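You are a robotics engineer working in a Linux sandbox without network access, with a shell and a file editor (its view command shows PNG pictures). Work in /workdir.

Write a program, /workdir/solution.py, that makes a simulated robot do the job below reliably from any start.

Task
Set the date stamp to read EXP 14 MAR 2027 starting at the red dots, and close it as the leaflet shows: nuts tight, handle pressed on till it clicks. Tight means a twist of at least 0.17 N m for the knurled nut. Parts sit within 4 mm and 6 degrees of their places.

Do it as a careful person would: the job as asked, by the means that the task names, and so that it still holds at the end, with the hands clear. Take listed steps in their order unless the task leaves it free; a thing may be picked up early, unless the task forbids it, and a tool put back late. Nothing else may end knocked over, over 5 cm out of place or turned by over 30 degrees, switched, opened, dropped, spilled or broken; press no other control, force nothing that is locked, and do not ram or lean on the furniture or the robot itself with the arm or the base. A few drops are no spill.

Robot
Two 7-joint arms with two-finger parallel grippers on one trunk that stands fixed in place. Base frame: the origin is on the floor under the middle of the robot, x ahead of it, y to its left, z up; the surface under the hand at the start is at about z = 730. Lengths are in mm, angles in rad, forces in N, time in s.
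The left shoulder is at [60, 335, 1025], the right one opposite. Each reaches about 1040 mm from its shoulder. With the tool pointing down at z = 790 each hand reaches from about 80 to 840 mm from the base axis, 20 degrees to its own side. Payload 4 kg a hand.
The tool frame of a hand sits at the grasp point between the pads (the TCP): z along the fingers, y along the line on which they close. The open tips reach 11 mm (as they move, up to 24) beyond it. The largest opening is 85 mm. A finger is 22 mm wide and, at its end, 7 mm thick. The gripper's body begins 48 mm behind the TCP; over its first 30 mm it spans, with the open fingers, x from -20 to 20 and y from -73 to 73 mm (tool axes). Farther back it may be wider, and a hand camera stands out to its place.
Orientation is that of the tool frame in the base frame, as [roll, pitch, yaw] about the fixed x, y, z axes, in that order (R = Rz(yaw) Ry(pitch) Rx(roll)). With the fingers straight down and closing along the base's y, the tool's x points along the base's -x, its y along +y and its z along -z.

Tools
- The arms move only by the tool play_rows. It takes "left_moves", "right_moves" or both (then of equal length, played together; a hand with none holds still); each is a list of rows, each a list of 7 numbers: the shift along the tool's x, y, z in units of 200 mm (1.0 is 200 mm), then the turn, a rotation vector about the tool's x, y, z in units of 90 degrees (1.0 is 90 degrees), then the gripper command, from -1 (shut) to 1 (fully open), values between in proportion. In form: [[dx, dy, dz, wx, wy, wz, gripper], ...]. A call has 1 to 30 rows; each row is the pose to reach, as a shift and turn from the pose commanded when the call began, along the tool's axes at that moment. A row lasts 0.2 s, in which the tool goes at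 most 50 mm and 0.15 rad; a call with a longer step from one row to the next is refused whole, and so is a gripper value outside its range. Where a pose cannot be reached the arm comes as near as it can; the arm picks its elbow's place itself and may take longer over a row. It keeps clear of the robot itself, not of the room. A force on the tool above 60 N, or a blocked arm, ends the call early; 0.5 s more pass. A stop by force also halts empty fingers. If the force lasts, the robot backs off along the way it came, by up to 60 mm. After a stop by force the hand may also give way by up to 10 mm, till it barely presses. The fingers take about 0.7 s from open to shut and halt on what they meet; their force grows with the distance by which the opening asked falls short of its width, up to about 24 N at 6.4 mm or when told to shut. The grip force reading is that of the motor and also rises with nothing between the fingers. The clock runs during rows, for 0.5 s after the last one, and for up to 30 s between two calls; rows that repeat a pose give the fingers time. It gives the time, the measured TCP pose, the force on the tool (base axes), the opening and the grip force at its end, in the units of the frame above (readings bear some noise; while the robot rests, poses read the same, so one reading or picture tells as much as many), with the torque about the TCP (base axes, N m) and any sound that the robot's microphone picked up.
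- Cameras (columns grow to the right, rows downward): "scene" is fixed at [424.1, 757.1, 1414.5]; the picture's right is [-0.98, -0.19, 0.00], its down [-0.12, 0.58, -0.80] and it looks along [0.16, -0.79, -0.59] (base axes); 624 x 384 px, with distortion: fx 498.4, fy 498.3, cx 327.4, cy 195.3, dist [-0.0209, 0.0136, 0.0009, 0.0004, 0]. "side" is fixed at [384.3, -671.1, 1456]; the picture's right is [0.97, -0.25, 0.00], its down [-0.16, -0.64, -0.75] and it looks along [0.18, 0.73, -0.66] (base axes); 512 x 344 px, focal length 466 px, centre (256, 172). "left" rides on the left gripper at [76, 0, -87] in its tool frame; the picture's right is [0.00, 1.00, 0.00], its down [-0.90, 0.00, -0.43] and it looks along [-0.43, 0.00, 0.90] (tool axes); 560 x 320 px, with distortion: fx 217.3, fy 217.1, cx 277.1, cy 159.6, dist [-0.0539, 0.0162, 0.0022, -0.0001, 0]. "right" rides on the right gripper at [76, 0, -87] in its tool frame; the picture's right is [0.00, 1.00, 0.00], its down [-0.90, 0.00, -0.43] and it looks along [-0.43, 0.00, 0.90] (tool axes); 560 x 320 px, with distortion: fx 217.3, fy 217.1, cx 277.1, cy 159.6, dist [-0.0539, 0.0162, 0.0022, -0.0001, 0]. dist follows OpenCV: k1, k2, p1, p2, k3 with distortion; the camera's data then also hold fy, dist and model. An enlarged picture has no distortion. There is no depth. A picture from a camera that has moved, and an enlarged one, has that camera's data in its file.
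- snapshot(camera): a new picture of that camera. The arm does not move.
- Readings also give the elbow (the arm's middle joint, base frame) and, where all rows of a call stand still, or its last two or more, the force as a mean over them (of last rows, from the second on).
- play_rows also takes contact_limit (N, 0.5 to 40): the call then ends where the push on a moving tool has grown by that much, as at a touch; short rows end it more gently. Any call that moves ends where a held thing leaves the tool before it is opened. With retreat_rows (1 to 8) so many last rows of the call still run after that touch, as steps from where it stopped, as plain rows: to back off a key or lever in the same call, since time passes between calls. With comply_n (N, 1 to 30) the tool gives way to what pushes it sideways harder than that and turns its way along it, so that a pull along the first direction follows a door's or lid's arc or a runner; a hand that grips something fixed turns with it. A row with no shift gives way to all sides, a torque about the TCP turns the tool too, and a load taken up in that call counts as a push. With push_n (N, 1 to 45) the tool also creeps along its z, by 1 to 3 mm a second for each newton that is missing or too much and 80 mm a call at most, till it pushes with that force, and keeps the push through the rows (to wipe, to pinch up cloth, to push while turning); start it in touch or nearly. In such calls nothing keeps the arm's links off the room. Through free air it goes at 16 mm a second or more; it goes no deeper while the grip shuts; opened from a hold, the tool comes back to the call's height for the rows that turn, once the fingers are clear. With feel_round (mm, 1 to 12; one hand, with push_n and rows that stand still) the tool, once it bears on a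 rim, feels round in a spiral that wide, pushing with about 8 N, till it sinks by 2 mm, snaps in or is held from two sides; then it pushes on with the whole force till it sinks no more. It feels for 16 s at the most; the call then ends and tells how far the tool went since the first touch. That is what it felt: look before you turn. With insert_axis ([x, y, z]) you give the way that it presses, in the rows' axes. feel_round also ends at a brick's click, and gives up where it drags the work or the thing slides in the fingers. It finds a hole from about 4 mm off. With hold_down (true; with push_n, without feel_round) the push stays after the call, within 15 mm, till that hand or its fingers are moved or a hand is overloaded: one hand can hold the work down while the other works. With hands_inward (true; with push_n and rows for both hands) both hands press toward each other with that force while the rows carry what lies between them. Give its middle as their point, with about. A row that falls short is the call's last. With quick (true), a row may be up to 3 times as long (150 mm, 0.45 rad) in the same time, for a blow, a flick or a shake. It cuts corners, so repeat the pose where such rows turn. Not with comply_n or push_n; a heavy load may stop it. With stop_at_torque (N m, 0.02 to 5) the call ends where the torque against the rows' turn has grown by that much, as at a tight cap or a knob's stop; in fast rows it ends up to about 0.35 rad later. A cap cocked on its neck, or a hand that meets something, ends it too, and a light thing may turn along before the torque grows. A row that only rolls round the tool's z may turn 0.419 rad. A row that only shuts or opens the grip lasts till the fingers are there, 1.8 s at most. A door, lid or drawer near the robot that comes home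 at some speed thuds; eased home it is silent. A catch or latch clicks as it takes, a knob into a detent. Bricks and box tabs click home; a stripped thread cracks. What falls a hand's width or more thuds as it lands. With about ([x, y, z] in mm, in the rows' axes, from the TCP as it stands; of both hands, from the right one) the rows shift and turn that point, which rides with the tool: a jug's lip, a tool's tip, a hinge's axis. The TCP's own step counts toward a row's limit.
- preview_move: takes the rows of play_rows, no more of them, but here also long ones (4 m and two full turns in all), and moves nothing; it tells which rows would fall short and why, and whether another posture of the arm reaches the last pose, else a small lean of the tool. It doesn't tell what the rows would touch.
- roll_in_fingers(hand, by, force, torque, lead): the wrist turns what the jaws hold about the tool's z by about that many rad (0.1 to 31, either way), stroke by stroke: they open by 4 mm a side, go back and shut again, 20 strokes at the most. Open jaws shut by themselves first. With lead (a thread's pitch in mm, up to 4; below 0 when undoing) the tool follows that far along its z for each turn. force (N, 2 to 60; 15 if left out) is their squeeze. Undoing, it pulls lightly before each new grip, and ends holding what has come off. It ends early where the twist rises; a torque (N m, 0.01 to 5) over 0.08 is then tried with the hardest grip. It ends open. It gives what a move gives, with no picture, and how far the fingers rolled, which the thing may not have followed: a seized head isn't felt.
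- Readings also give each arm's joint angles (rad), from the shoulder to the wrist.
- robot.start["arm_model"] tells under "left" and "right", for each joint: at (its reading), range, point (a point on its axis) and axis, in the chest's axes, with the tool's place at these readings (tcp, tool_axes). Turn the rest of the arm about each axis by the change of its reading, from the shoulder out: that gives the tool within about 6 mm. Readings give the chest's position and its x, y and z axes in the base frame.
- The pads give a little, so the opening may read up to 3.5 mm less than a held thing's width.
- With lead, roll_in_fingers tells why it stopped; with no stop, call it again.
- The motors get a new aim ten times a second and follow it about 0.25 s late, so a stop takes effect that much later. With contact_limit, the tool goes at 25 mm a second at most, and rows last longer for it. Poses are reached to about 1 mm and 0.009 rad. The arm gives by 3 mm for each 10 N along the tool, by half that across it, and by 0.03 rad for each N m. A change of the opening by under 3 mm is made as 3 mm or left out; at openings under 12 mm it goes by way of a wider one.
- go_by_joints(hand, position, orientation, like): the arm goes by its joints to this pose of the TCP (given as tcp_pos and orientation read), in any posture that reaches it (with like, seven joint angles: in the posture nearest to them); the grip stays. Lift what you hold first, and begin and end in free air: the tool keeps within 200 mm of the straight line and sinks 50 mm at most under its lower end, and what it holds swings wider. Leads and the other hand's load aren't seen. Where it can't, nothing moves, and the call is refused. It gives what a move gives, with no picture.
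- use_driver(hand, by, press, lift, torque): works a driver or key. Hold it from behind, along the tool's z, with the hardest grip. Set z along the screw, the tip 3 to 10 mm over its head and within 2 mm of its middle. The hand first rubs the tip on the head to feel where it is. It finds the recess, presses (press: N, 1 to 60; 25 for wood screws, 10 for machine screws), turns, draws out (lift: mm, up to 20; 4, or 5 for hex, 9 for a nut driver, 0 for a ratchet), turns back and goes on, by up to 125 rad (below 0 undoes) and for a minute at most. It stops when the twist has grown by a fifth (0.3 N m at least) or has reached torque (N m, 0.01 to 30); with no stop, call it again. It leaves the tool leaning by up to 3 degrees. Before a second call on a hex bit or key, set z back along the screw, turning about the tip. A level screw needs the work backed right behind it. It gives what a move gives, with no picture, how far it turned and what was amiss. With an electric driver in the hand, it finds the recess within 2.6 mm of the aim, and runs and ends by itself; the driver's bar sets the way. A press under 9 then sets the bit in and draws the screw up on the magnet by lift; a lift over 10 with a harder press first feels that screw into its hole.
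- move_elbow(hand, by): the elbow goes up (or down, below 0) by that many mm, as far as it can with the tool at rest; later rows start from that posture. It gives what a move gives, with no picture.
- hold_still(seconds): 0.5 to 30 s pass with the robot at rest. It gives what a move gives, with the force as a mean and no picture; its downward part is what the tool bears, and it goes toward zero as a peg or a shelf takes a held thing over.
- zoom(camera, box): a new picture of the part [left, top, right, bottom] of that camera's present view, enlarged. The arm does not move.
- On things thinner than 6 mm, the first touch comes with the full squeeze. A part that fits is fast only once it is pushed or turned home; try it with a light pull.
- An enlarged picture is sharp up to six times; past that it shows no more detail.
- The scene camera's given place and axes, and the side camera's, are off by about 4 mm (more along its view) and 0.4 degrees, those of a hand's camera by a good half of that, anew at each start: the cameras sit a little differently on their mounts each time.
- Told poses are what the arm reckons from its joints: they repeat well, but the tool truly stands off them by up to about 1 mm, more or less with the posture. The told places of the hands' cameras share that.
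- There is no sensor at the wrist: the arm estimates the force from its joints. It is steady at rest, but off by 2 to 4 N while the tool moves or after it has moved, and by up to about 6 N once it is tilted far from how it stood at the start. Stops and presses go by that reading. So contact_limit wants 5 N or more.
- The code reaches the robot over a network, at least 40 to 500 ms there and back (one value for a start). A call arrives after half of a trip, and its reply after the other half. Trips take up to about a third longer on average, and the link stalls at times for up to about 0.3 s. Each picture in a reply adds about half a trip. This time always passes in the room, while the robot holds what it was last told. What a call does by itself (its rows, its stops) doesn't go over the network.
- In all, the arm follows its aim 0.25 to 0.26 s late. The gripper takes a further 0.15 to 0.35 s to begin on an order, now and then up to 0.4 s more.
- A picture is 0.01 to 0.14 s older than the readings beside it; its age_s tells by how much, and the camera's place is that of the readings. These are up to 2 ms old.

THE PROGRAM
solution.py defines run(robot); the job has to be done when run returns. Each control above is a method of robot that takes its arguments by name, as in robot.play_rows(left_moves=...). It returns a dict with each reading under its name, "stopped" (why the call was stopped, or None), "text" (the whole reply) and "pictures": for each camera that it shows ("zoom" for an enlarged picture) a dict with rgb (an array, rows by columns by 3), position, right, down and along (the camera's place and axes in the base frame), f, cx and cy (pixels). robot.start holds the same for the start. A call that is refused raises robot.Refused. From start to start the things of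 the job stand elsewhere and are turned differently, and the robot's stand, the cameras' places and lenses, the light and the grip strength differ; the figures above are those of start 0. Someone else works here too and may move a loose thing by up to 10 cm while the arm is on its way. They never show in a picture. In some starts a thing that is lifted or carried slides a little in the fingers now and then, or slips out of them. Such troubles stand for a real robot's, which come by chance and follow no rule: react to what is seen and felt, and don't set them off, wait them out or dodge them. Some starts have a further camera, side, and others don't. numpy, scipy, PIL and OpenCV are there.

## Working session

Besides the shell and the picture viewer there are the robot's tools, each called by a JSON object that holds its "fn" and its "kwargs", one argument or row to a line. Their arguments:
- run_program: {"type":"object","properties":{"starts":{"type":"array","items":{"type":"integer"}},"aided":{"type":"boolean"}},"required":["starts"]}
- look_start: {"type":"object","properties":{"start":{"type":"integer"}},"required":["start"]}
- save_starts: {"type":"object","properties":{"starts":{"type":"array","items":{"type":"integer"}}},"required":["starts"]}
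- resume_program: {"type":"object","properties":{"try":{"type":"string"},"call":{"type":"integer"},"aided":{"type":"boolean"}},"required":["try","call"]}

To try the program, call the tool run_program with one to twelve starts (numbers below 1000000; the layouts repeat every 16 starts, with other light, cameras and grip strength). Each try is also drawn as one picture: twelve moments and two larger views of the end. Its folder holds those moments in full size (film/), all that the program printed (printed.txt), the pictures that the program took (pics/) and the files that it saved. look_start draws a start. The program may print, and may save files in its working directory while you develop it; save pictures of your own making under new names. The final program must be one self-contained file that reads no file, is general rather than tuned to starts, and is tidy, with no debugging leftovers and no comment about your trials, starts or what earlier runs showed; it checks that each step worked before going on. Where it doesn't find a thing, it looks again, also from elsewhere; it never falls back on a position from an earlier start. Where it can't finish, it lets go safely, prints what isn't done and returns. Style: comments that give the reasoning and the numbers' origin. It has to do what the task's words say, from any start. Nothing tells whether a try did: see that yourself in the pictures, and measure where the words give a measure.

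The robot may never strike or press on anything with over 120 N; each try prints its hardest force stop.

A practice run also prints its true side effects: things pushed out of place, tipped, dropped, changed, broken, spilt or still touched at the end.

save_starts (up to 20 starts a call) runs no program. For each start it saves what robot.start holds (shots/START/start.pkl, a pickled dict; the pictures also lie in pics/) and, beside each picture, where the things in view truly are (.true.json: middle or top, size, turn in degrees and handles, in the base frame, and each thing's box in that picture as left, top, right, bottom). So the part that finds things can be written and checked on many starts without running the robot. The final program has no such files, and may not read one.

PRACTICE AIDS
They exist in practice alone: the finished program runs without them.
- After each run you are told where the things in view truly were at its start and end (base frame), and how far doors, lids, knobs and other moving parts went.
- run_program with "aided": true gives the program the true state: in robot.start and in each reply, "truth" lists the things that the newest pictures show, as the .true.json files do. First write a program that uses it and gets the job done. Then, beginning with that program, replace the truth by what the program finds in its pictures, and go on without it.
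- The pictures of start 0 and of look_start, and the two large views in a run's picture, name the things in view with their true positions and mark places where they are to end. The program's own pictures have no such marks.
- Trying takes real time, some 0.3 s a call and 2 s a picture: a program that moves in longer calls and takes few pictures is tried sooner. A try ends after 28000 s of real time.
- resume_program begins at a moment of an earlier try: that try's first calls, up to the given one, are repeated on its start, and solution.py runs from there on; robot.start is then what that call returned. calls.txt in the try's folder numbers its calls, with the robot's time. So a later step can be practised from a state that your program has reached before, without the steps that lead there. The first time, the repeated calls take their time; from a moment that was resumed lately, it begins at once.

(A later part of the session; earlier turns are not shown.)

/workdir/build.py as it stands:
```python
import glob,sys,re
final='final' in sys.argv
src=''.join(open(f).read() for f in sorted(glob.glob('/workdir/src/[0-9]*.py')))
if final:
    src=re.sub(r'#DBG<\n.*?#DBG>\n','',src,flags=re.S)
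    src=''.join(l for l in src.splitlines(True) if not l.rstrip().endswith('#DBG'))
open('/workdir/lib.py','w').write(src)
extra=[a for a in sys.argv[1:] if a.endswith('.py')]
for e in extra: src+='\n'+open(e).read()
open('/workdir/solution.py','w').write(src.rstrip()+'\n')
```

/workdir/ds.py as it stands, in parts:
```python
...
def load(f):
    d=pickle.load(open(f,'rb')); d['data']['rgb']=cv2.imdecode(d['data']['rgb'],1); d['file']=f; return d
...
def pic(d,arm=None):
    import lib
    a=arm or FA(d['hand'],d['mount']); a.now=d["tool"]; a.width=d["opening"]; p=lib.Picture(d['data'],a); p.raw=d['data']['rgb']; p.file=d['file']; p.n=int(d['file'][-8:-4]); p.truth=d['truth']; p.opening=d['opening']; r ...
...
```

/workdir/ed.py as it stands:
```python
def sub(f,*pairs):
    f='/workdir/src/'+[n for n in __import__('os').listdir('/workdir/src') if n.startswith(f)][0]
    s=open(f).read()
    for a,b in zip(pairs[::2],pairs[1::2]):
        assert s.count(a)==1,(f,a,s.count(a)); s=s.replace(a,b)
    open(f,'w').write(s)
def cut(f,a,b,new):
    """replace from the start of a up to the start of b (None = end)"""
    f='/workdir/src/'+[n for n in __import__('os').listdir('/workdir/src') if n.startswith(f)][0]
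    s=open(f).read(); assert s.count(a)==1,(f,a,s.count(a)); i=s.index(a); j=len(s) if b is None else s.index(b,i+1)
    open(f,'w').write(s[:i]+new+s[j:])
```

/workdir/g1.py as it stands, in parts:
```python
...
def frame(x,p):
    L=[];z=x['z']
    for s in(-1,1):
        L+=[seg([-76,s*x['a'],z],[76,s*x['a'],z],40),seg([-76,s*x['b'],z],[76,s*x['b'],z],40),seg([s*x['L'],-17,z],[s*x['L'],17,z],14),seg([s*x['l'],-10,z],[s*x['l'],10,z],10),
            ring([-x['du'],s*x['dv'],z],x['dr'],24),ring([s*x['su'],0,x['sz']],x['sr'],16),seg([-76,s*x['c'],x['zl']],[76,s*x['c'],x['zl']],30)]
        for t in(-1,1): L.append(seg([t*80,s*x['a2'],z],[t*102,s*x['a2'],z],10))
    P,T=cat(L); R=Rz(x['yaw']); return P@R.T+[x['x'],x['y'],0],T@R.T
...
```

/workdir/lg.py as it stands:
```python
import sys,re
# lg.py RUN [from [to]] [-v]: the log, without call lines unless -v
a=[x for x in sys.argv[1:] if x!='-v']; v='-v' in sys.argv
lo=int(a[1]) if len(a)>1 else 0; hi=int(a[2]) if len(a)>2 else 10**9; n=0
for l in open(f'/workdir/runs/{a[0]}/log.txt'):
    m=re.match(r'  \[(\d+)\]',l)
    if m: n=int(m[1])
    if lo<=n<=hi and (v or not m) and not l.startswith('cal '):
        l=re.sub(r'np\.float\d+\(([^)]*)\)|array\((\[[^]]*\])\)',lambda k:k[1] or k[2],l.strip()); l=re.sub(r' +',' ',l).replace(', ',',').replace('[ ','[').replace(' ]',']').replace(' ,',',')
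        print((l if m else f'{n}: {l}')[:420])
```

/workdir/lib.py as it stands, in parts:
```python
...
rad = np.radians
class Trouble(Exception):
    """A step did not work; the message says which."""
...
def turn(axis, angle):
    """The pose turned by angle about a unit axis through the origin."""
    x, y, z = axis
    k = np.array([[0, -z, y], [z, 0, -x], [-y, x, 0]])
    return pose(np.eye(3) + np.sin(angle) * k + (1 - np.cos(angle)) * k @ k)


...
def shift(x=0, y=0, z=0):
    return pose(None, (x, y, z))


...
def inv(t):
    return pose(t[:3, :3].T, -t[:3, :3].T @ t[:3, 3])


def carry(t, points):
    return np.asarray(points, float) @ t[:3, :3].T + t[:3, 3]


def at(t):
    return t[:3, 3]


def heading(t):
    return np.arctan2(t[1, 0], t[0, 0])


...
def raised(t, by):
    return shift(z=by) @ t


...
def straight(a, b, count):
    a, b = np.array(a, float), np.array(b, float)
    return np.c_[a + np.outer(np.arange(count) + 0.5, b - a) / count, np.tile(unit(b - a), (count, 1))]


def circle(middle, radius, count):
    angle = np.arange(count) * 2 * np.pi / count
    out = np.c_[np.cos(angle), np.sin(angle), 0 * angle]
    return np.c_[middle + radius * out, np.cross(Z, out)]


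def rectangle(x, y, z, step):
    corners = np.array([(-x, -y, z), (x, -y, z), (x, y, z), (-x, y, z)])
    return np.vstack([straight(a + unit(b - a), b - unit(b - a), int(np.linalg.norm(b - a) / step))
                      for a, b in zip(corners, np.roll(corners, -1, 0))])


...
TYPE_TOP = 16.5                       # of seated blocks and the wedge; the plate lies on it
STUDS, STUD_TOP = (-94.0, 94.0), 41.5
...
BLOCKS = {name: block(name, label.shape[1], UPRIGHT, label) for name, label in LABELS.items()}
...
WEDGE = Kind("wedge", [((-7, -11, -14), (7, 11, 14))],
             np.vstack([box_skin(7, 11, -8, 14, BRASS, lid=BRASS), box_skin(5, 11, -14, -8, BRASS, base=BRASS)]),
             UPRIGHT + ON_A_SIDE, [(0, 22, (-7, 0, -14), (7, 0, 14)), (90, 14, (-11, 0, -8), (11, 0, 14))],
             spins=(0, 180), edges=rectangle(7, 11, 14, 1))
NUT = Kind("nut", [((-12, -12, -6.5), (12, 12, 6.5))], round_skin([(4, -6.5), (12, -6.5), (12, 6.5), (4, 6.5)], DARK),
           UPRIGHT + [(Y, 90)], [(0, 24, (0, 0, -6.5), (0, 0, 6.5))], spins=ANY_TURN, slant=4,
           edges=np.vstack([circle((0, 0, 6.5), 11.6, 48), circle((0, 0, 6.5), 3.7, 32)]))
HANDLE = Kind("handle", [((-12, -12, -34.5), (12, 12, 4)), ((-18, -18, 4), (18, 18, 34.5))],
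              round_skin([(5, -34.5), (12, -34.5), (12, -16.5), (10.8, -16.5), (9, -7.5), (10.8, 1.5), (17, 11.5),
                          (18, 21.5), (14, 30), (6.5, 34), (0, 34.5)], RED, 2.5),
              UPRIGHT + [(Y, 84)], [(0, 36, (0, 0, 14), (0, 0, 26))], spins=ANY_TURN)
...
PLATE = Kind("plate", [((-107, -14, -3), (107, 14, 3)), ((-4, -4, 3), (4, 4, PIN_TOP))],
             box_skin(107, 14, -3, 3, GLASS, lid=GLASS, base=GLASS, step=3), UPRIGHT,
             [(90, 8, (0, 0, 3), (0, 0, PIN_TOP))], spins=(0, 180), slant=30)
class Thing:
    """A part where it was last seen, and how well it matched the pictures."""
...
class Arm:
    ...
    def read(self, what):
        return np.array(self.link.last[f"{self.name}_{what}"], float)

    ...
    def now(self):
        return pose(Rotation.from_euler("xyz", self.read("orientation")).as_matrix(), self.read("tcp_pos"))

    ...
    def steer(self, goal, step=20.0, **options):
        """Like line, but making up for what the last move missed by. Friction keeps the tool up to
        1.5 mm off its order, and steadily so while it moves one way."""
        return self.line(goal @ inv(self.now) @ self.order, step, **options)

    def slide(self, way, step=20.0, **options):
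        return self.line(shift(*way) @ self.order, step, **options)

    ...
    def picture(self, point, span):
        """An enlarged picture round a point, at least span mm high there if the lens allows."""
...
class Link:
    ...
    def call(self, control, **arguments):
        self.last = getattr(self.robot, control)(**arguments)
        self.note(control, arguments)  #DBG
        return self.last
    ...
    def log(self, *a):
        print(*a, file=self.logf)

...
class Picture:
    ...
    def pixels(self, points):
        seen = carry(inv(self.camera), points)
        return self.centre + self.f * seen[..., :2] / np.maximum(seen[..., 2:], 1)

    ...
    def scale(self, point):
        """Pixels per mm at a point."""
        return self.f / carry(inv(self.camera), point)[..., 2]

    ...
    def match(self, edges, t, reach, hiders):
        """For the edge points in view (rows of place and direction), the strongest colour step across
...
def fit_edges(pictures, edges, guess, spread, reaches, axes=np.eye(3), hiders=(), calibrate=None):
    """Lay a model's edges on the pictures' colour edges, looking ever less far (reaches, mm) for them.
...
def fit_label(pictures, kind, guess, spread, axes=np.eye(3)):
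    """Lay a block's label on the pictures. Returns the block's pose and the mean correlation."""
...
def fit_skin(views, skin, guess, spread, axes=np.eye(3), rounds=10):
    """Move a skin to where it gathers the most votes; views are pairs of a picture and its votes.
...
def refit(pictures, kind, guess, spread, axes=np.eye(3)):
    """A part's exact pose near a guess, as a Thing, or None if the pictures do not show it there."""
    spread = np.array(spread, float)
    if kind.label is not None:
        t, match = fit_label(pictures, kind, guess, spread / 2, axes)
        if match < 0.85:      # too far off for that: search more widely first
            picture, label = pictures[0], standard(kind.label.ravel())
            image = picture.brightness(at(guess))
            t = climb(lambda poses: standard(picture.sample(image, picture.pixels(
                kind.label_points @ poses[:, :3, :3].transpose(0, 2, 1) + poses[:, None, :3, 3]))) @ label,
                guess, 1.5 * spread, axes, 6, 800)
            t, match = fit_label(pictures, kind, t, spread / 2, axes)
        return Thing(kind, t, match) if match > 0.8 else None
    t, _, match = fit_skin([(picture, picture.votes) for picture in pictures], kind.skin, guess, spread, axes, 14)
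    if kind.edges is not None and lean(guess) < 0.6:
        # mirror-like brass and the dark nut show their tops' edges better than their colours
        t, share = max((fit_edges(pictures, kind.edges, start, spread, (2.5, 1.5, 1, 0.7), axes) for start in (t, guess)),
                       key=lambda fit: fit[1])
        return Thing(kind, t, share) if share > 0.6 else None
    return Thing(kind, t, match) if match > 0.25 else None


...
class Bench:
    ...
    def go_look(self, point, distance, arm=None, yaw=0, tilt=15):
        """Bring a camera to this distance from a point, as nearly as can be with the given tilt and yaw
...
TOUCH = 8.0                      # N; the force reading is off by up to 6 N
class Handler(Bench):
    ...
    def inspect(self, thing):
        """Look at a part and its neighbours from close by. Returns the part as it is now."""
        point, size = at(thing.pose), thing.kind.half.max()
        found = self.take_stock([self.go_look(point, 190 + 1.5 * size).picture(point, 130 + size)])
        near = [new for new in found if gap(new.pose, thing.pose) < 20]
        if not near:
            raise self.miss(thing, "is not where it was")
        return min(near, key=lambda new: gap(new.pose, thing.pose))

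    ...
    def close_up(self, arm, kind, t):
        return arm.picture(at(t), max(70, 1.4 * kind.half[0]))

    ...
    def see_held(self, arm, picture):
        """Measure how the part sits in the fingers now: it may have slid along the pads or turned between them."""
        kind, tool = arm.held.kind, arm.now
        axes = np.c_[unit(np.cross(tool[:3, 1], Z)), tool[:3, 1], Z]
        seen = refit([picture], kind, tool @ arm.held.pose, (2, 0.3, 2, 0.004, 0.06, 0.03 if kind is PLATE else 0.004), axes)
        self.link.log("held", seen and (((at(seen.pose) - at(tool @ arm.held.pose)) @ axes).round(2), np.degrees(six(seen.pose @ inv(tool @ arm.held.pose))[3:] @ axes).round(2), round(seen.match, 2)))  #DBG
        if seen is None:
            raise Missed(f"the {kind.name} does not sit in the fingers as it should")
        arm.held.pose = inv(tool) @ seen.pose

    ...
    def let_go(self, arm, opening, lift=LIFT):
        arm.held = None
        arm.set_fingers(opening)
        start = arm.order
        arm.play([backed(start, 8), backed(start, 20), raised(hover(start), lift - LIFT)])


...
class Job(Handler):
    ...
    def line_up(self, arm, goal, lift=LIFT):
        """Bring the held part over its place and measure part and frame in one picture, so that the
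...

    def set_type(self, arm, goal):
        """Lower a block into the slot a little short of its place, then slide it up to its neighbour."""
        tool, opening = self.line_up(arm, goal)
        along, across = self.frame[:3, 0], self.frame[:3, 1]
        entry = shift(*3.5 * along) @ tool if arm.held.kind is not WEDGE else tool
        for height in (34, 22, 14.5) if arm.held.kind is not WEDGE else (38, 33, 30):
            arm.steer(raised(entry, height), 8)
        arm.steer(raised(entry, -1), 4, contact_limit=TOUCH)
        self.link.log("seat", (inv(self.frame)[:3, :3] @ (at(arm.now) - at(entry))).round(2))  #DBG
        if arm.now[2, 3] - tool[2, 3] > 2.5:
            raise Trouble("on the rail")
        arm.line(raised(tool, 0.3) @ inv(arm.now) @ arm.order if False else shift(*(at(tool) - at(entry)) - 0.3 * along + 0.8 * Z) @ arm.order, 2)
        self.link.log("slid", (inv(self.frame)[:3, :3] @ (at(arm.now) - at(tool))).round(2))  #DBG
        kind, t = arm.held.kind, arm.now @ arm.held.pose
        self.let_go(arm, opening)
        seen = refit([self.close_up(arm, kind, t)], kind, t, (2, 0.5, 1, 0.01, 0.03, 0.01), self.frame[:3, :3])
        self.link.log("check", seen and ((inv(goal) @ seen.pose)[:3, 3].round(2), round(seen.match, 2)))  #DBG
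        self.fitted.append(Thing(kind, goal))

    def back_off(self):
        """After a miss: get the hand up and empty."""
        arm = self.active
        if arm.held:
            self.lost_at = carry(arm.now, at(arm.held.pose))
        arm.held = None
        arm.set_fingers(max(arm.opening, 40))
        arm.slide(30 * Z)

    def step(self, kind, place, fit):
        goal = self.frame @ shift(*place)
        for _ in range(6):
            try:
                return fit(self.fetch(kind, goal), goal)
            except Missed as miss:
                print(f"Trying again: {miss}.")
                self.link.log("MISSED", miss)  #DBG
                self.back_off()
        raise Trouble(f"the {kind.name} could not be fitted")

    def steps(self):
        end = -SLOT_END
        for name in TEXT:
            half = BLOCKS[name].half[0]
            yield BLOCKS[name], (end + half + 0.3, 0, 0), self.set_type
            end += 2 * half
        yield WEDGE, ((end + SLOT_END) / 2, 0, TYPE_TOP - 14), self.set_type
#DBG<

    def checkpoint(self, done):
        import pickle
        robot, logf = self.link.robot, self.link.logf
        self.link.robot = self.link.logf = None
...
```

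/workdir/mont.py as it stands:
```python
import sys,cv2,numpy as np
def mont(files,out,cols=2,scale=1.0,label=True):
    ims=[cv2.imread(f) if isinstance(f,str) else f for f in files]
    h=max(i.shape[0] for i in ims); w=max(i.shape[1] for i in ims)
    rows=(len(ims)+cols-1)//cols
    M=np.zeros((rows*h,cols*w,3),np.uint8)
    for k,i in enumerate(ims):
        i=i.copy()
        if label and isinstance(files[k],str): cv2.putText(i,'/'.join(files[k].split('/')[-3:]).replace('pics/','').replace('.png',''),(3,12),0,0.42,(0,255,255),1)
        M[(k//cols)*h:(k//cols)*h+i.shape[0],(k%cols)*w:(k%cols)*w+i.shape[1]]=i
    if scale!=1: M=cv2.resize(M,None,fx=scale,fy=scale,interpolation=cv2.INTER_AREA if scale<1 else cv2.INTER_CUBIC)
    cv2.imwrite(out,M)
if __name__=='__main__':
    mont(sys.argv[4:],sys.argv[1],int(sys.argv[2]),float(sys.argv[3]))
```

```bash
cd /workdir; ls runs/015_start3/p010*; python3 - <<'E'
import ds,cv2
from mont import mont
ims=[]
for r,ns in (('015_start3',(101,103,106,107,115)),('015_start5',(144,146,149,150))):
  for n in ns:
    im=ds.load(f'runs/{r}/p{n:04d}.pkl')['data']['rgb'][...,::-1].copy(); cv2.putText(im,str(n),(3,20),0,0.7,(0,255,255),2); ims.append(im)
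mont(ims,'v/a.png',3,0.9)
E
```

```text
runs/015_start3/p0101.pkl
runs/015_start3/p0103.pkl
runs/015_start3/p0106.pkl
runs/015_start3/p0107.pkl
```

View /workdir/v/a.png

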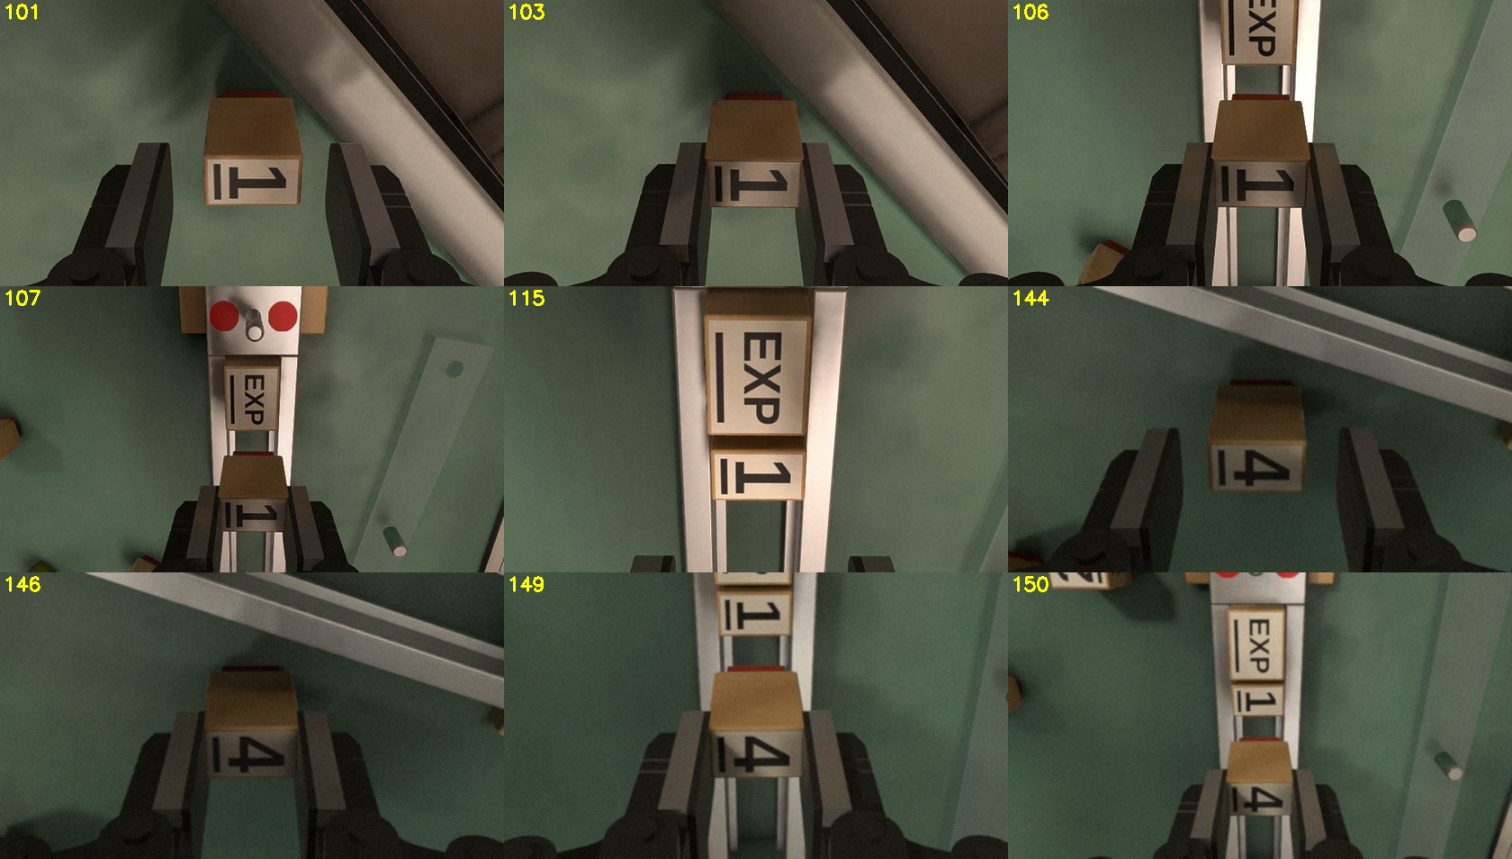

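```bash
cd /workdir; python3 lg.py 015_start3 252 300| cut -c1-200; python3 - <<'E'
import ds,cv2,glob
from mont import mont
ims=[]
L=open('runs/015_start3/log.txt').read().split('\n')
import re
ns=[int(re.match(r'  \[(\d+)',L[i-1])[1]) for i,l in enumerate(L) if l.startswith('seen None')]
print(ns)
for n in ns[:2]+[ns[0]-3]:
    im=ds.load(f'runs/015_start3/p{n:04d}.pkl')['data']['rgb'][...,::-1].copy(); cv2.putText(im,str(n),(3,20),0,0.7,(0,255,255),2); ims.append(im)
mont(ims,'v/a.png',3,0.9)
E
```

```text
252: check ([1.8,0.4,1.3],0.99)
252: == done 8 at call 252
254: stock wedge[641,-82,757]/0:0.97
254: pick wedge right [641.4 -82.5 756.9] [638.2 -78. 783.4] [-54. 0.] 38.0 [5.5 0. 26.5]
257: seen None
257: MISSED the wedge has moved
269: stock MAY[742,-96,759]/0:0.98 5[542,-85,759]/0:0.98 plate[600,125,746]/0:0.71
299: stock 3[817,-6,759]/0:0.99 MAY[742,-96,759]/0:0.98 5[542,-85,759]/0:0.99 handle[757,144,759]/84:0.74 wedge[642,-83,757]/0:0.50 nut[399,57,749]/0:0.56 nut[329,169,749]/0:0.74 nut[231,148,737]/0:0.
[257, 304, 351, 398, 445, 492]
```

View /workdir/v/a.png

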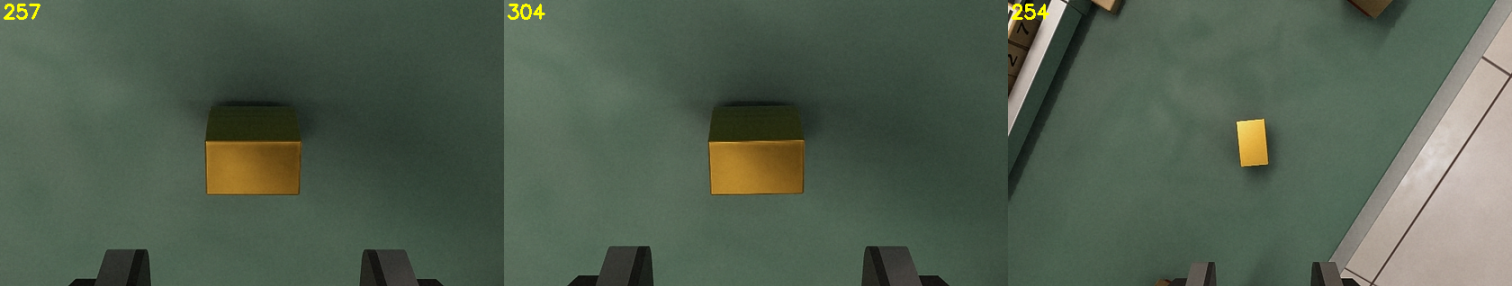

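```bash
cd /workdir; cat > dbg.py <<'E'
import ds,lib,cv2,numpy as np
from lib import *
from mont import mont
np.set_printoptions(suppress=True,precision=2,linewidth=170)
def P(r,n): return ds.pic(ds.load(f'/workdir/runs/{r}/p{n:04d}.pkl'))
def show(p,edges,t,reach=1.5,hiders=(),crop=None,up=3):
    pts,found,across=p.match(edges,t,reach,hiders); im=cv2.resize(p.raw[...,::-1],None,fx=up,fy=up,interpolation=cv2.INTER_CUBIC)
    px=p.pixels(carry(t,pts))
    for a,b in zip(px,found):
        cv2.circle(im,tuple(np.rint((a+.5)*up-.5).astype(int).tolist()),1,(255,255,0),-1); cv2.circle(im,tuple(np.rint((b+.5)*up-.5).astype(int).tolist()),1,(0,0,255),-1)
    if crop:
        c=(p.pixels(at(t))*up).astype(int); h=int(crop*p.scale(at(t))*up); im=cv2.copyMakeBorder(im,h,h,h,h,0)[c[1]:c[1]+2*h,c[0]:c[0]+2*h]; im=cv2.resize(im,(400,400),interpolation=cv2.INTER_AREA)
    return im
def resid(p,edges,t,reach=1.5,hiders=()):
    """mean offset, in mm in the part's own axes, of found edge per straight edge"""
    pts,found,across=p.match(edges,t,reach,hiders); m=((p.pixels(carry(t,pts))-found)*across).sum(1)
    return pts,m
E
python3 - <<'E'
from dbg import *
ims=[]
for n in (257,304):
    p=P('015_start3',n); g=shift(641.4,-82.5,756.9)@turn(Z,rad(-54))
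    t,_,m=fit_skin([(p,p.votes)],WEDGE.skin,g,(2,2,0,0,0,0.07),np.eye(3),14); print(at(t),np.degrees(heading(t)),m)
    for s in (t,g):
        e,sh=fit_edges([p],WEDGE.edges,s,(2,2,0,0,0,0.07),(2.5,1.5,1,0.7)); print(at(e),np.degrees(heading(e)),sh)
    pts,m=resid(p,WEDGE.edges,e)
    for nm,k in (('+x',pts[:,0]==7),('-x',pts[:,0]==-7),('+y',pts[:,1]==11),('-y',pts[:,1]==-11)): print(nm,np.median(m[k]).round(2),end=' ')
    print(); ims.append(show(p,WEDGE.edges,e,crop=22))
mont(ims,'v/a.png',2,1)
E
```

```text
[639.96 -81.14 756.9 ] -54.482440751519434 0.7837042643235719
[640.12 -81.11 756.9 ] -54.46997551345808 0.25
[641.42 -82.87 756.9 ] -54.208323500432854 0.5833333333333334
+x -0.02 -x -0.71 +y -0.55 -y -0.01 
[640.27 -80.94 756.9 ] -54.382195977699716 0.7873432986265898
[640.19 -81.08 756.9 ] -54.382740090160176 0.2222222222222222
[641.4  -82.78 756.9 ] -54.08332919150883 0.625
+x -0.0 -x -0.65 +y -0.52 -y -0.03 
```

```bash
cd /workdir; python3 - <<'E'
from dbg import *
ims=[]
p=P('015_start3',257); g=shift(641.4,-82.5,756.9)@turn(Z,rad(-54))
t=shift(639.96,-81.14,756.9)@turn(Z,rad(-54.4))
e=t
for reach in (2.5,1.5,1,0.7):
    ims.append(show(p,WEDGE.edges,e,reach,crop=16))
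    e,sh=fit_edges([p],WEDGE.edges,e,(2,2,0,0,0,0.07),(reach,)); print(at(e),sh)
mont(ims,'v/a.png',4,1)
E
```

```text
[641.31 -83.11 756.9 ] 0.7083333333333334
[641.3  -83.12 756.9 ] 0.7361111111111112
[641.39 -82.95 756.9 ] 0.6805555555555556
[641.42 -82.91 756.9 ] 0.6111111111111112
```

View /workdir/v/a.png

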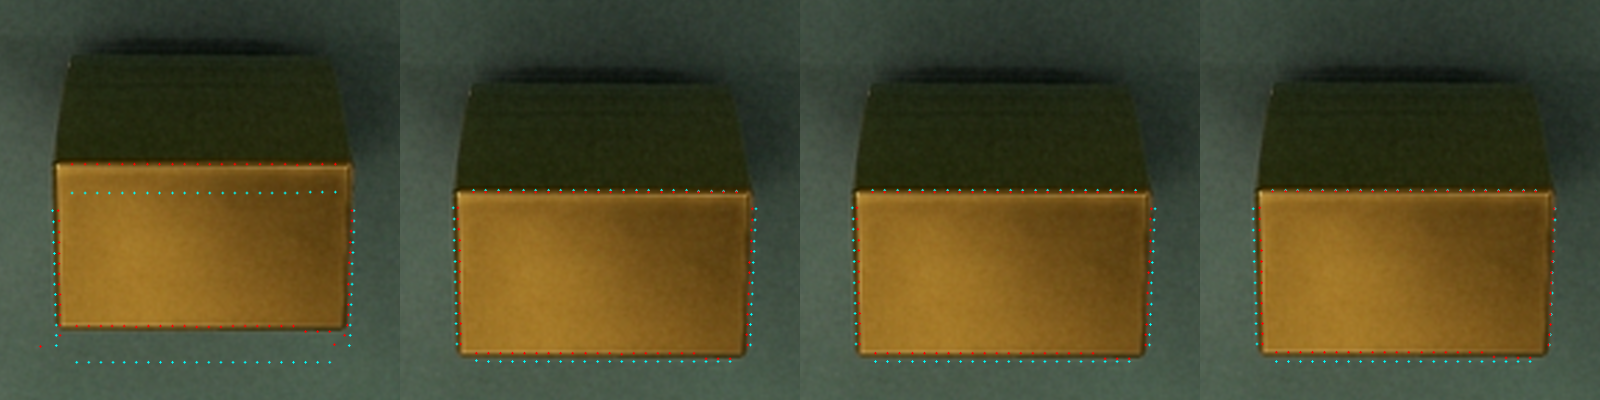

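```bash
cd /workdir; python3 - <<'E'
from dbg import *
import re
ims=[]
for r in ('015_start3','015_start5'):
  L=[l for l in open(f'runs/{r}/log.txt')]; 
  for i,l in enumerate(L):
    if l.startswith('pick') and 'wedge' not in l:
        name=l.split()[1]; k=BLOCKS[name]; pos=np.array(re.findall(r'\[([^]]*)\]',l)[0].split(),float)
        ns=[int(re.match(r'  \[(\d+)',m)[1]) for m in L[i:i+16] if ' picture ' in m][:3]
        out=[]
        p=P(r,ns[1])
        f=max((fit_label([p],k,shift(*pos)@turn(Z,heading(p.tool)+rad(a)),(2,2,1,0,0,.05)) for a in (0,90,180,270)),key=lambda f:f[1]); t=f[0]
        x=k.half[0]; c=carry(inv(t),at(p.camera))
        if abs(c[1])>abs(c[0]): continue
        s=np.sign(c[0])
        E={'paper':straight((s*(x-.75),-9,16.5),(s*(x-.75),9,16.5),18),'far':straight((-s*(x-.75),-9,16.5),(-s*(x-.75),9,16.5),18),'bot':straight((s*x,-10,-11.5),(s*x,10,-11.5),18),'foot':straight((s*(x-1),-7,-16.5),(s*(x-1),7,-16.5),18),
           'v+':straight((s*x,11,-10),(s*x,11,10),18),'v-':straight((s*x,-11,-10),(s*x,-11,10),18)}
        for nm,e in E.items():
            pts,found,across=p.match(e,t,1.0,())
            # move needed, in part axes: solve along x (horizontal edges) or y (verticals)
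            d=(Y*np.sign(e[0,1]) if nm[0]=='v' else X*s if nm in('paper','far') else Z)
            m0=((p.pixels(carry(t,pts))-found)*across).sum(1); m1=((p.pixels(carry(t,pts+d))-found)*across).sum(1)
            out.append(f'{nm} {np.median(-m0/(m1-m0)):.2f}')
        print(name,round(f[1],3),*out)
E
```

```text
EXP 0.985 paper -0.41 far -0.05 bot 1.03 foot 3.45 v+ -0.24 v- -0.21
1 0.994 paper -0.25 far 0.31 bot 0.69 foot 3.00 v+ -0.22 v- -0.17
4 0.985 paper -0.26 far -0.19 bot 0.49 foot -0.27 v+ -0.07 v- -0.08
MAR 0.99 paper -0.33 far 0.26 bot 0.71 foot 0.16 v+ -0.24 v- -0.21
2 0.989 paper -0.28 far 0.25 bot 0.10 foot -0.31 v+ 0.02 v- -0.16
0 0.973 paper -0.28 far 0.27 bot 0.03 foot 3.05 v+ -0.08 v- -0.01
2 0.968 paper -0.26 far 0.22 bot 0.17 foot 3.10 v+ -0.06 v- -0.05
7 0.992 paper -0.30 far -0.19 bot 0.24 foot 3.04 v+ -0.11 v- -0.12
EXP 0.987 paper -0.34 far 0.13 bot 0.94 foot 3.10 v+ -0.21 v- -0.20
1 0.992 paper -0.20 far 0.03 bot 0.32 foot 3.04 v+ -0.09 v- -0.24
4 0.986 paper 0.44 far 0.18 bot -2.66 foot 0.14 v+ -0.03 v- -0.35
```

```bash
cd /workdir; python3 - <<'E'
from ed import *
sub('20','edges=rectangle(7, 11, 14, 1))','edges=rectangle(6.7, 10.72, 14, 1))')
sub('45','(2.5, 1.5, 1, 0.7), axes) for start','(3.5, 2, 1, 0.7), axes) for start')
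sub('80','(2, 0.3, 2, 0.004, 0.06, 0.03 if kind is PLATE else 0.004), axes)','(2, 0.5, 0, 0, 0, 0.03 if kind is PLATE else 0), axes)')
cut('90','    def set_type','    def back_off','''    def set_type(self, arm, goal):
        """Lower a block into the slot a little short of its place, then slide it up to its neighbour."""
        kind = arm.held.kind
        tool, opening = self.line_up(arm, goal)
        along, across = self.frame[:3, 0], self.frame[:3, 1]
        short, heights = (0, (38, 33, 30)) if kind is WEDGE else (3.5, (34, 22, 14.5, 7.5))
        for aside in (0, 0.5, -0.5, 1, -1, 1.6, -1.6):
            entry = shift(*short * along + aside * across) @ tool
            for height in heights:
                if arm.steer(raised(entry, height), 6, contact_limit=TOUCH)["stopped"]:
                    break
            else:
                arm.steer(raised(entry, -1.5), 3, contact_limit=TOUCH)
            proud = arm.now[2, 3] - tool[2, 3]
            self.link.log("seat", (inv(self.frame)[:3, :3] @ (at(arm.now) - at(entry))).round(2))  #DBG
            if proud < 2.5:
                break
            arm.slide(6 * Z)
            heights = [proud + 2.5] + [height for height in heights if height < proud]
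        else:
            raise Trouble("on the rail")
        arm.slide(0.8 * Z - (short + 0.5) * along if short else 0.3 * Z, 2)
        self.link.log("slid", (inv(self.frame)[:3, :3] @ (at(arm.now) - at(tool))).round(2))  #DBG
        t = arm.now @ arm.held.pose
        self.let_go(arm, opening)
        seen = refit([self.close_up(arm, kind, t)], kind, t, (2, 0.5, 2, 0, 0, 0), self.frame[:3, :3])
        self.link.log("check", seen and ((inv(goal) @ seen.pose)[:3, 3].round(2), round(seen.match, 2)))  #DBG
        self.fitted.append(Thing(kind, goal))

    def set_plate(self, arm, goal):
        self.close_up(arm, PLATE, arm.now @ arm.held.pose)
        tool, opening = self.line_up(arm, goal)
        for height in (38, 32, 28):
            arm.steer(raised(tool, height), 6)
        self.close_up(arm, PLATE, arm.now @ arm.held.pose)
        arm.steer(raised(tool, -1.5), 3, contact_limit=TOUCH)
        self.link.log("seat", (inv(self.frame)[:3, :3] @ (at(arm.now) - at(tool))).round(2))  #DBG
        self.close_up(arm, PLATE, arm.now @ arm.held.pose)
        if arm.now[2, 3] - tool[2, 3] > 2.5:
            raise Trouble("on the studs")
        self.let_go(arm, opening)
        self.close_up(arm, PLATE, goal)
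        self.fitted.append(Thing(PLATE, goal))

    def set_nut(self, arm, goal):
        tool, opening = self.line_up(arm, goal)
        for height in (34, 27, 22):
            arm.steer(raised(tool, height), 6)
        arm.steer(raised(tool, -1.5), 2, contact_limit=6)
        self.link.log("seat", (inv(self.frame)[:3, :3] @ (at(arm.now) - at(tool))).round(2))  #DBG
        self.close_up(arm, NUT, arm.now @ arm.held.pose)
        arm.held = None
        for by in (6.3, 6.3, 31, 31, 31):
            reply = self.link.call("roll_in_fingers", hand=arm.name, by=by, lead=1.0, torque=0.25)
            self.link.log("rolled", (inv(self.frame)[:3, :3] @ (at(arm.now) - at(tool))).round(2))  #DBG
            self.close_up(arm, NUT, arm.now @ inv(arm.grasp.pose))
            if reply["stopped"]:
                break
        arm.order, arm.opening = arm.now, 0
        self.let_go(arm, opening)
        self.close_up(arm, NUT, goal)
        self.fitted.append(Thing(NUT, goal))

    def set_handle(self, arm, goal):
        raise Trouble("todo")

''')
sub('90','''TYPE_TOP - 14), self.set_type
''','''TYPE_TOP - 14), self.set_type
        yield PLATE, (0, 0, TYPE_TOP + 3), self.set_plate
        for x in STUDS:
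            yield NUT, (x, 0, TYPE_TOP + 6 + 6.5), self.set_nut
        yield HANDLE, (0, 0, TYPE_TOP + 6 + 34.5), self.set_handle
''')
E
echo 015_start3 > resume.txt; python3 build.py; sed -n '252p' runs/015_start3/calls.txt
```

```text
252 431.5 s zoom
```

{"fn": "resume_program", "kwargs": {
  "try": "015_start3",
  "call": 252
}}

```text
start 3: the program crashed; ended at 572 s after 81 calls; force stops 0; side effects: none; picture: runs/016_start3/film.png
truly, at the start (base frame, mm): expiry type block middle [729.0, 51.0, 758.0], turned 104.0 degrees; figure one type block middle [282.0, -59.0, 758.0], turned 49.0 degrees; figure four type block middle [437.0, -98.0, 758.0], turned -46.0 degrees; march type block middle [327.0, -146.0, 758.0], turned -154.0 degrees; figure two type block middle [696.0, -10.0, 758.0], turned -46.0 degrees; figure zero type block middle [633.0, -17.0, 758.0], turned 145.0 degrees; figure two type block middle [437.0, 32.0, 758.0], turned 137.0 degrees; figure seven type block middle [608.0, -140.0, 758.0], turned -121.0 degrees; brass wedge middle [640.0, -82.0, 756.0], turned -54.0 degrees; clear back plate middle [598.0, 123.0, 755.0], turned 171.0 degrees; knurled nut middle [327.0, 168.0, 748.0], turned 86.0 degrees; knurled nut middle [397.0, 56.0, 748.0], turned 75.0 degrees; stamp handle middle [755.0, 144.0, 757.0], turned 87.0 degrees; leaflet middle [575.0, 284.0, 875.0], turned 0.0 degrees; green work board middle [575.0, 120.0, 740.0], turned 0.0 degrees; stamp frame middle [575.0, 45.0, 772.0], turned 0.0 degrees
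truly, at the end (base frame, mm): expiry type block middle [510.0, 45.0, 760.0], turned 0.0 degrees; figure one type block middle [531.0, 45.0, 760.0], turned 0.0 degrees; figure four type block middle [545.0, 45.0, 760.0], turned 0.0 degrees; march type block middle [566.0, 45.0, 760.0], turned 0.0 degrees; figure two type block middle [588.0, 45.0, 760.0], turned 0.0 degrees; figure zero type block middle [602.0, 46.0, 760.0], turned 0.0 degrees; figure two type block middle [616.0, 46.0, 760.0], turned 0.0 degrees; figure seven type block middle [630.0, 46.0, 760.0], turned 0.0 degrees; brass wedge middle [645.0, 45.0, 763.0], turned 180.0 degrees; clear back plate middle [598.0, 123.0, 755.0], turned 171.0 degrees; knurled nut middle [327.0, 168.0, 748.0], turned 86.0 degrees; knurled nut middle [397.0, 56.0, 748.0], turned 75.0 degrees; stamp handle middle [755.0, 144.0, 757.0], turned 87.0 degrees; leaflet middle [575.0, 284.0, 875.0], turned 0.0 degrees; stamp frame middle [574.0, 45.0, 772.0], turned 0.0 degrees; green work board middle [575.0, 120.0, 740.0], turned 0.0 degrees
truly, parts that move: door lever turns from 0 (shut) to 40 (open) degrees: -0 at the start, -0 to -0 on the way, -0 at the end
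Trying again: the plate is not where it was.
Trying again: the plate is not where it was.
Trying again: the plate is not where it was.
Trying again: the plate is not where it was.
Trying again: the plate is not where it was.
Trying again: the plate is not where it was.
Traceback (most recent call last):
  File "solution.py", line 1601, in run
    job.step(*step)
    ~~~~~~~~^^^^^^^
  File "solution.py", line 1536, in step
    raise Trouble(f"the {kind.name} could not be fitted")
<run_path>.Trouble: the plate could not be fitted
```

```bash
cd /workdir; python3 lg.py 016_start3 0 295| cut -c1-200;  python3 lg.py 016_start3 264 274 -v| grep play| cut -c1-200; python3 ds.py 016_start3 257 290 4 0.7
```

```text
0: restored /workdir/runs/015_start3/ck08.pkl
254: stock wedge[641,-83,757]/0:0.98
254: pick wedge right [641.4 -83. 756.9] [638.2 -78.5 783.4] [-54. 0.] 38.0 [5.5 0. 26.5]
257: seen ([0.06,-0.22,0.],-0.31,1.0)
260: seen ([0.22,0.11,0.],-0.35,1.0)
265: held ([0.2,-0.,0.],[0.,0.,0.],1.0)
266: local [0.03 0.06 0.] 0.0 0.79
270: seat [0.29 -0.37 0.7]
271: slid [0.29 -0.37 0.7]
274: check ([0.67,-0.3,0.85],1.0)
274: == done 9 at call 274
276: stock
276: MISSED the plate is not where it was
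286: stock handle[758,143,759]/84:0.85 plate[601,123,746]/0:0.87
288: stock
288: MISSED the plate is not where it was
[267] 467.7 play_rows right {'contact_limit': 8.0} p[650.5,45.3,827.7] F[-0.5,0.5,-0.3] T[-0.1,-0.09,0.05] w22.1 g40.2
[268] 468.5 play_rows right {'contact_limit': 8.0} p[650.4,45.5,823.6] F[-0.8,0.5,-0.5] T[-0.13,-0.29,-0.07] w22.1 g40.9
[269] 469.3 play_rows right {'contact_limit': 8.0} p[649.6,45.9,818.8] F[0.2,0.5,0.8] T[-0.01,0.03,0.04] w22.1 g41.1
[270] 472.1 play_rows right {'contact_limit': 8.0} p[650.6,44.9,790.5] F[-0.4,1.2,3.7] T[-0.17,-0.22,0.04] w22.1 g41.2
[271] 472.9 play_rows right p[650.6,44.9,790.5] F[-0.1,1.0,3.7] T[-0.15,-0.22,0.04] w22.1 g40.9
[272] 474.4 play_rows right p[650.7,44.8,788.8] F[-0.8,0.4,0.8] T[-0.22,-0.36,0.12] w30.0 g0.0
[273] 475.6 play_rows right p[650.3,44.5,838.6] F[-0.5,0.5,-1.2] T[-0.11,-0.14,-0.02] w30.0 g0.1
12
```

View /workdir/v/a.png

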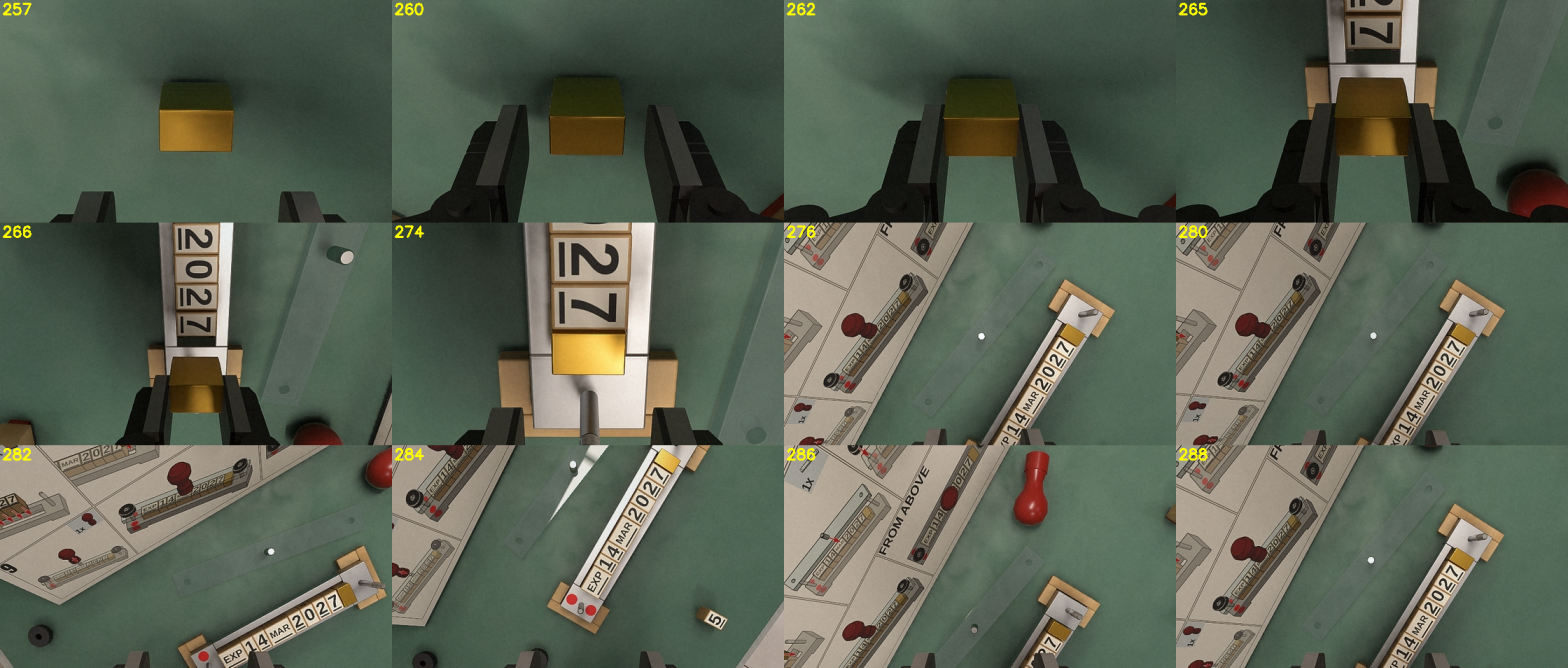

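```bash
cd /workdir; head -2 runs/016_start3/calls.txt; tail -1 runs/016_start3/calls.txt; python3 - <<'E'
from ed import *
sub('80','self.go_look(point, 190 + 1.5 * size).picture(point, 130 + size)','self.go_look(point, 180 + 2.5 * size).picture(point, 120 + 1.5 * size)')
E
echo 015_start3 016_start3 > resume.txt; python3 build.py
```

```text
1 1.2 s play_rows
2 2.2 s play_rows
333 572.1 s play_rows
```

{"fn": "resume_program", "kwargs": {
  "try": "015_start3",
  "call": 252
}}

```text
start 3: the program crashed; ended at 918 s after 129 calls; force stops 0; side effects: stamp handle is still touched; picture: runs/017_start3/film.png
truly, at the start (base frame, mm): expiry type block middle [729.0, 51.0, 758.0], turned 104.0 degrees; figure one type block middle [282.0, -59.0, 758.0], turned 49.0 degrees; figure four type block middle [437.0, -98.0, 758.0], turned -46.0 degrees; march type block middle [327.0, -146.0, 758.0], turned -154.0 degrees; figure two type block middle [696.0, -10.0, 758.0], turned -46.0 degrees; figure zero type block middle [633.0, -17.0, 758.0], turned 145.0 degrees; figure two type block middle [437.0, 32.0, 758.0], turned 137.0 degrees; figure seven type block middle [608.0, -140.0, 758.0], turned -121.0 degrees; brass wedge middle [640.0, -82.0, 756.0], turned -54.0 degrees; clear back plate middle [598.0, 123.0, 755.0], turned 171.0 degrees; knurled nut middle [327.0, 168.0, 748.0], turned 86.0 degrees; knurled nut middle [397.0, 56.0, 748.0], turned 75.0 degrees; stamp handle middle [755.0, 144.0, 757.0], turned 87.0 degrees; leaflet middle [575.0, 284.0, 875.0], turned 0.0 degrees; green work board middle [575.0, 120.0, 740.0], turned 0.0 degrees; stamp frame middle [575.0, 45.0, 772.0], turned 0.0 degrees
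truly, at the end (base frame, mm): expiry type block middle [512.0, 45.0, 760.0], turned 0.0 degrees; figure one type block middle [533.0, 45.0, 760.0], turned 0.0 degrees; figure four type block middle [547.0, 45.0, 760.0], turned 0.0 degrees; march type block middle [568.0, 45.0, 760.0], turned 0.0 degrees; figure two type block middle [589.0, 46.0, 760.0], turned 0.0 degrees; figure zero type block middle [603.0, 46.0, 760.0], turned 0.0 degrees; figure two type block middle [617.0, 46.0, 760.0], turned 0.0 degrees; figure seven type block middle [631.0, 46.0, 760.0], turned 0.0 degrees; brass wedge middle [646.0, 46.0, 763.0], turned 180.0 degrees; clear back plate middle [574.0, 45.0, 796.0], turned -180.0 degrees; knurled nut middle [665.0, 43.0, 809.0], turned 130.0 degrees; knurled nut middle [481.0, 45.0, 793.0], turned 141.0 degrees; stamp handle middle [754.0, 144.0, 858.0], turned 85.0 degrees; figure three type block middle [815.0, -5.0, 758.0], turned 0.0 degrees; green work board middle [575.0, 120.0, 740.0], turned 0.0 degrees; stamp frame middle [575.0, 45.0, 772.0], turned 0.0 degrees
truly, parts that move: door lever turns from 0 (shut) to 40 (open) degrees: -0 at the start, -0 to -0 on the way, -0 at the end
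Traceback (most recent call last):
  File "solution.py", line 1601, in run
    job.step(*step)
    ~~~~~~~~^^^^^^^
  File "solution.py", line 1531, in step
    return fit(self.fetch(kind, goal), goal)
               ~~~~~~~~~~^^^^^^^^^^^^
  File "solution.py", line 1365, in fetch
    self.put_down(way[0], *leave)
    ~~~~~~~~~~~~~^^^^^^^^^^^^^^^^
  File "solution.py", line 1414, in put_down
    self.travel(arm, raised(tool, LIFT))
    ~~~~~~~~~~~^^^^^^^^^^^^^^^^^^^^^^^^^
  File "solution.py", line 1160, in travel
    raise Blocked(f"no clear way for the {arm.name} arm")
<run_path>.Blocked: no clear way for the left arm
```

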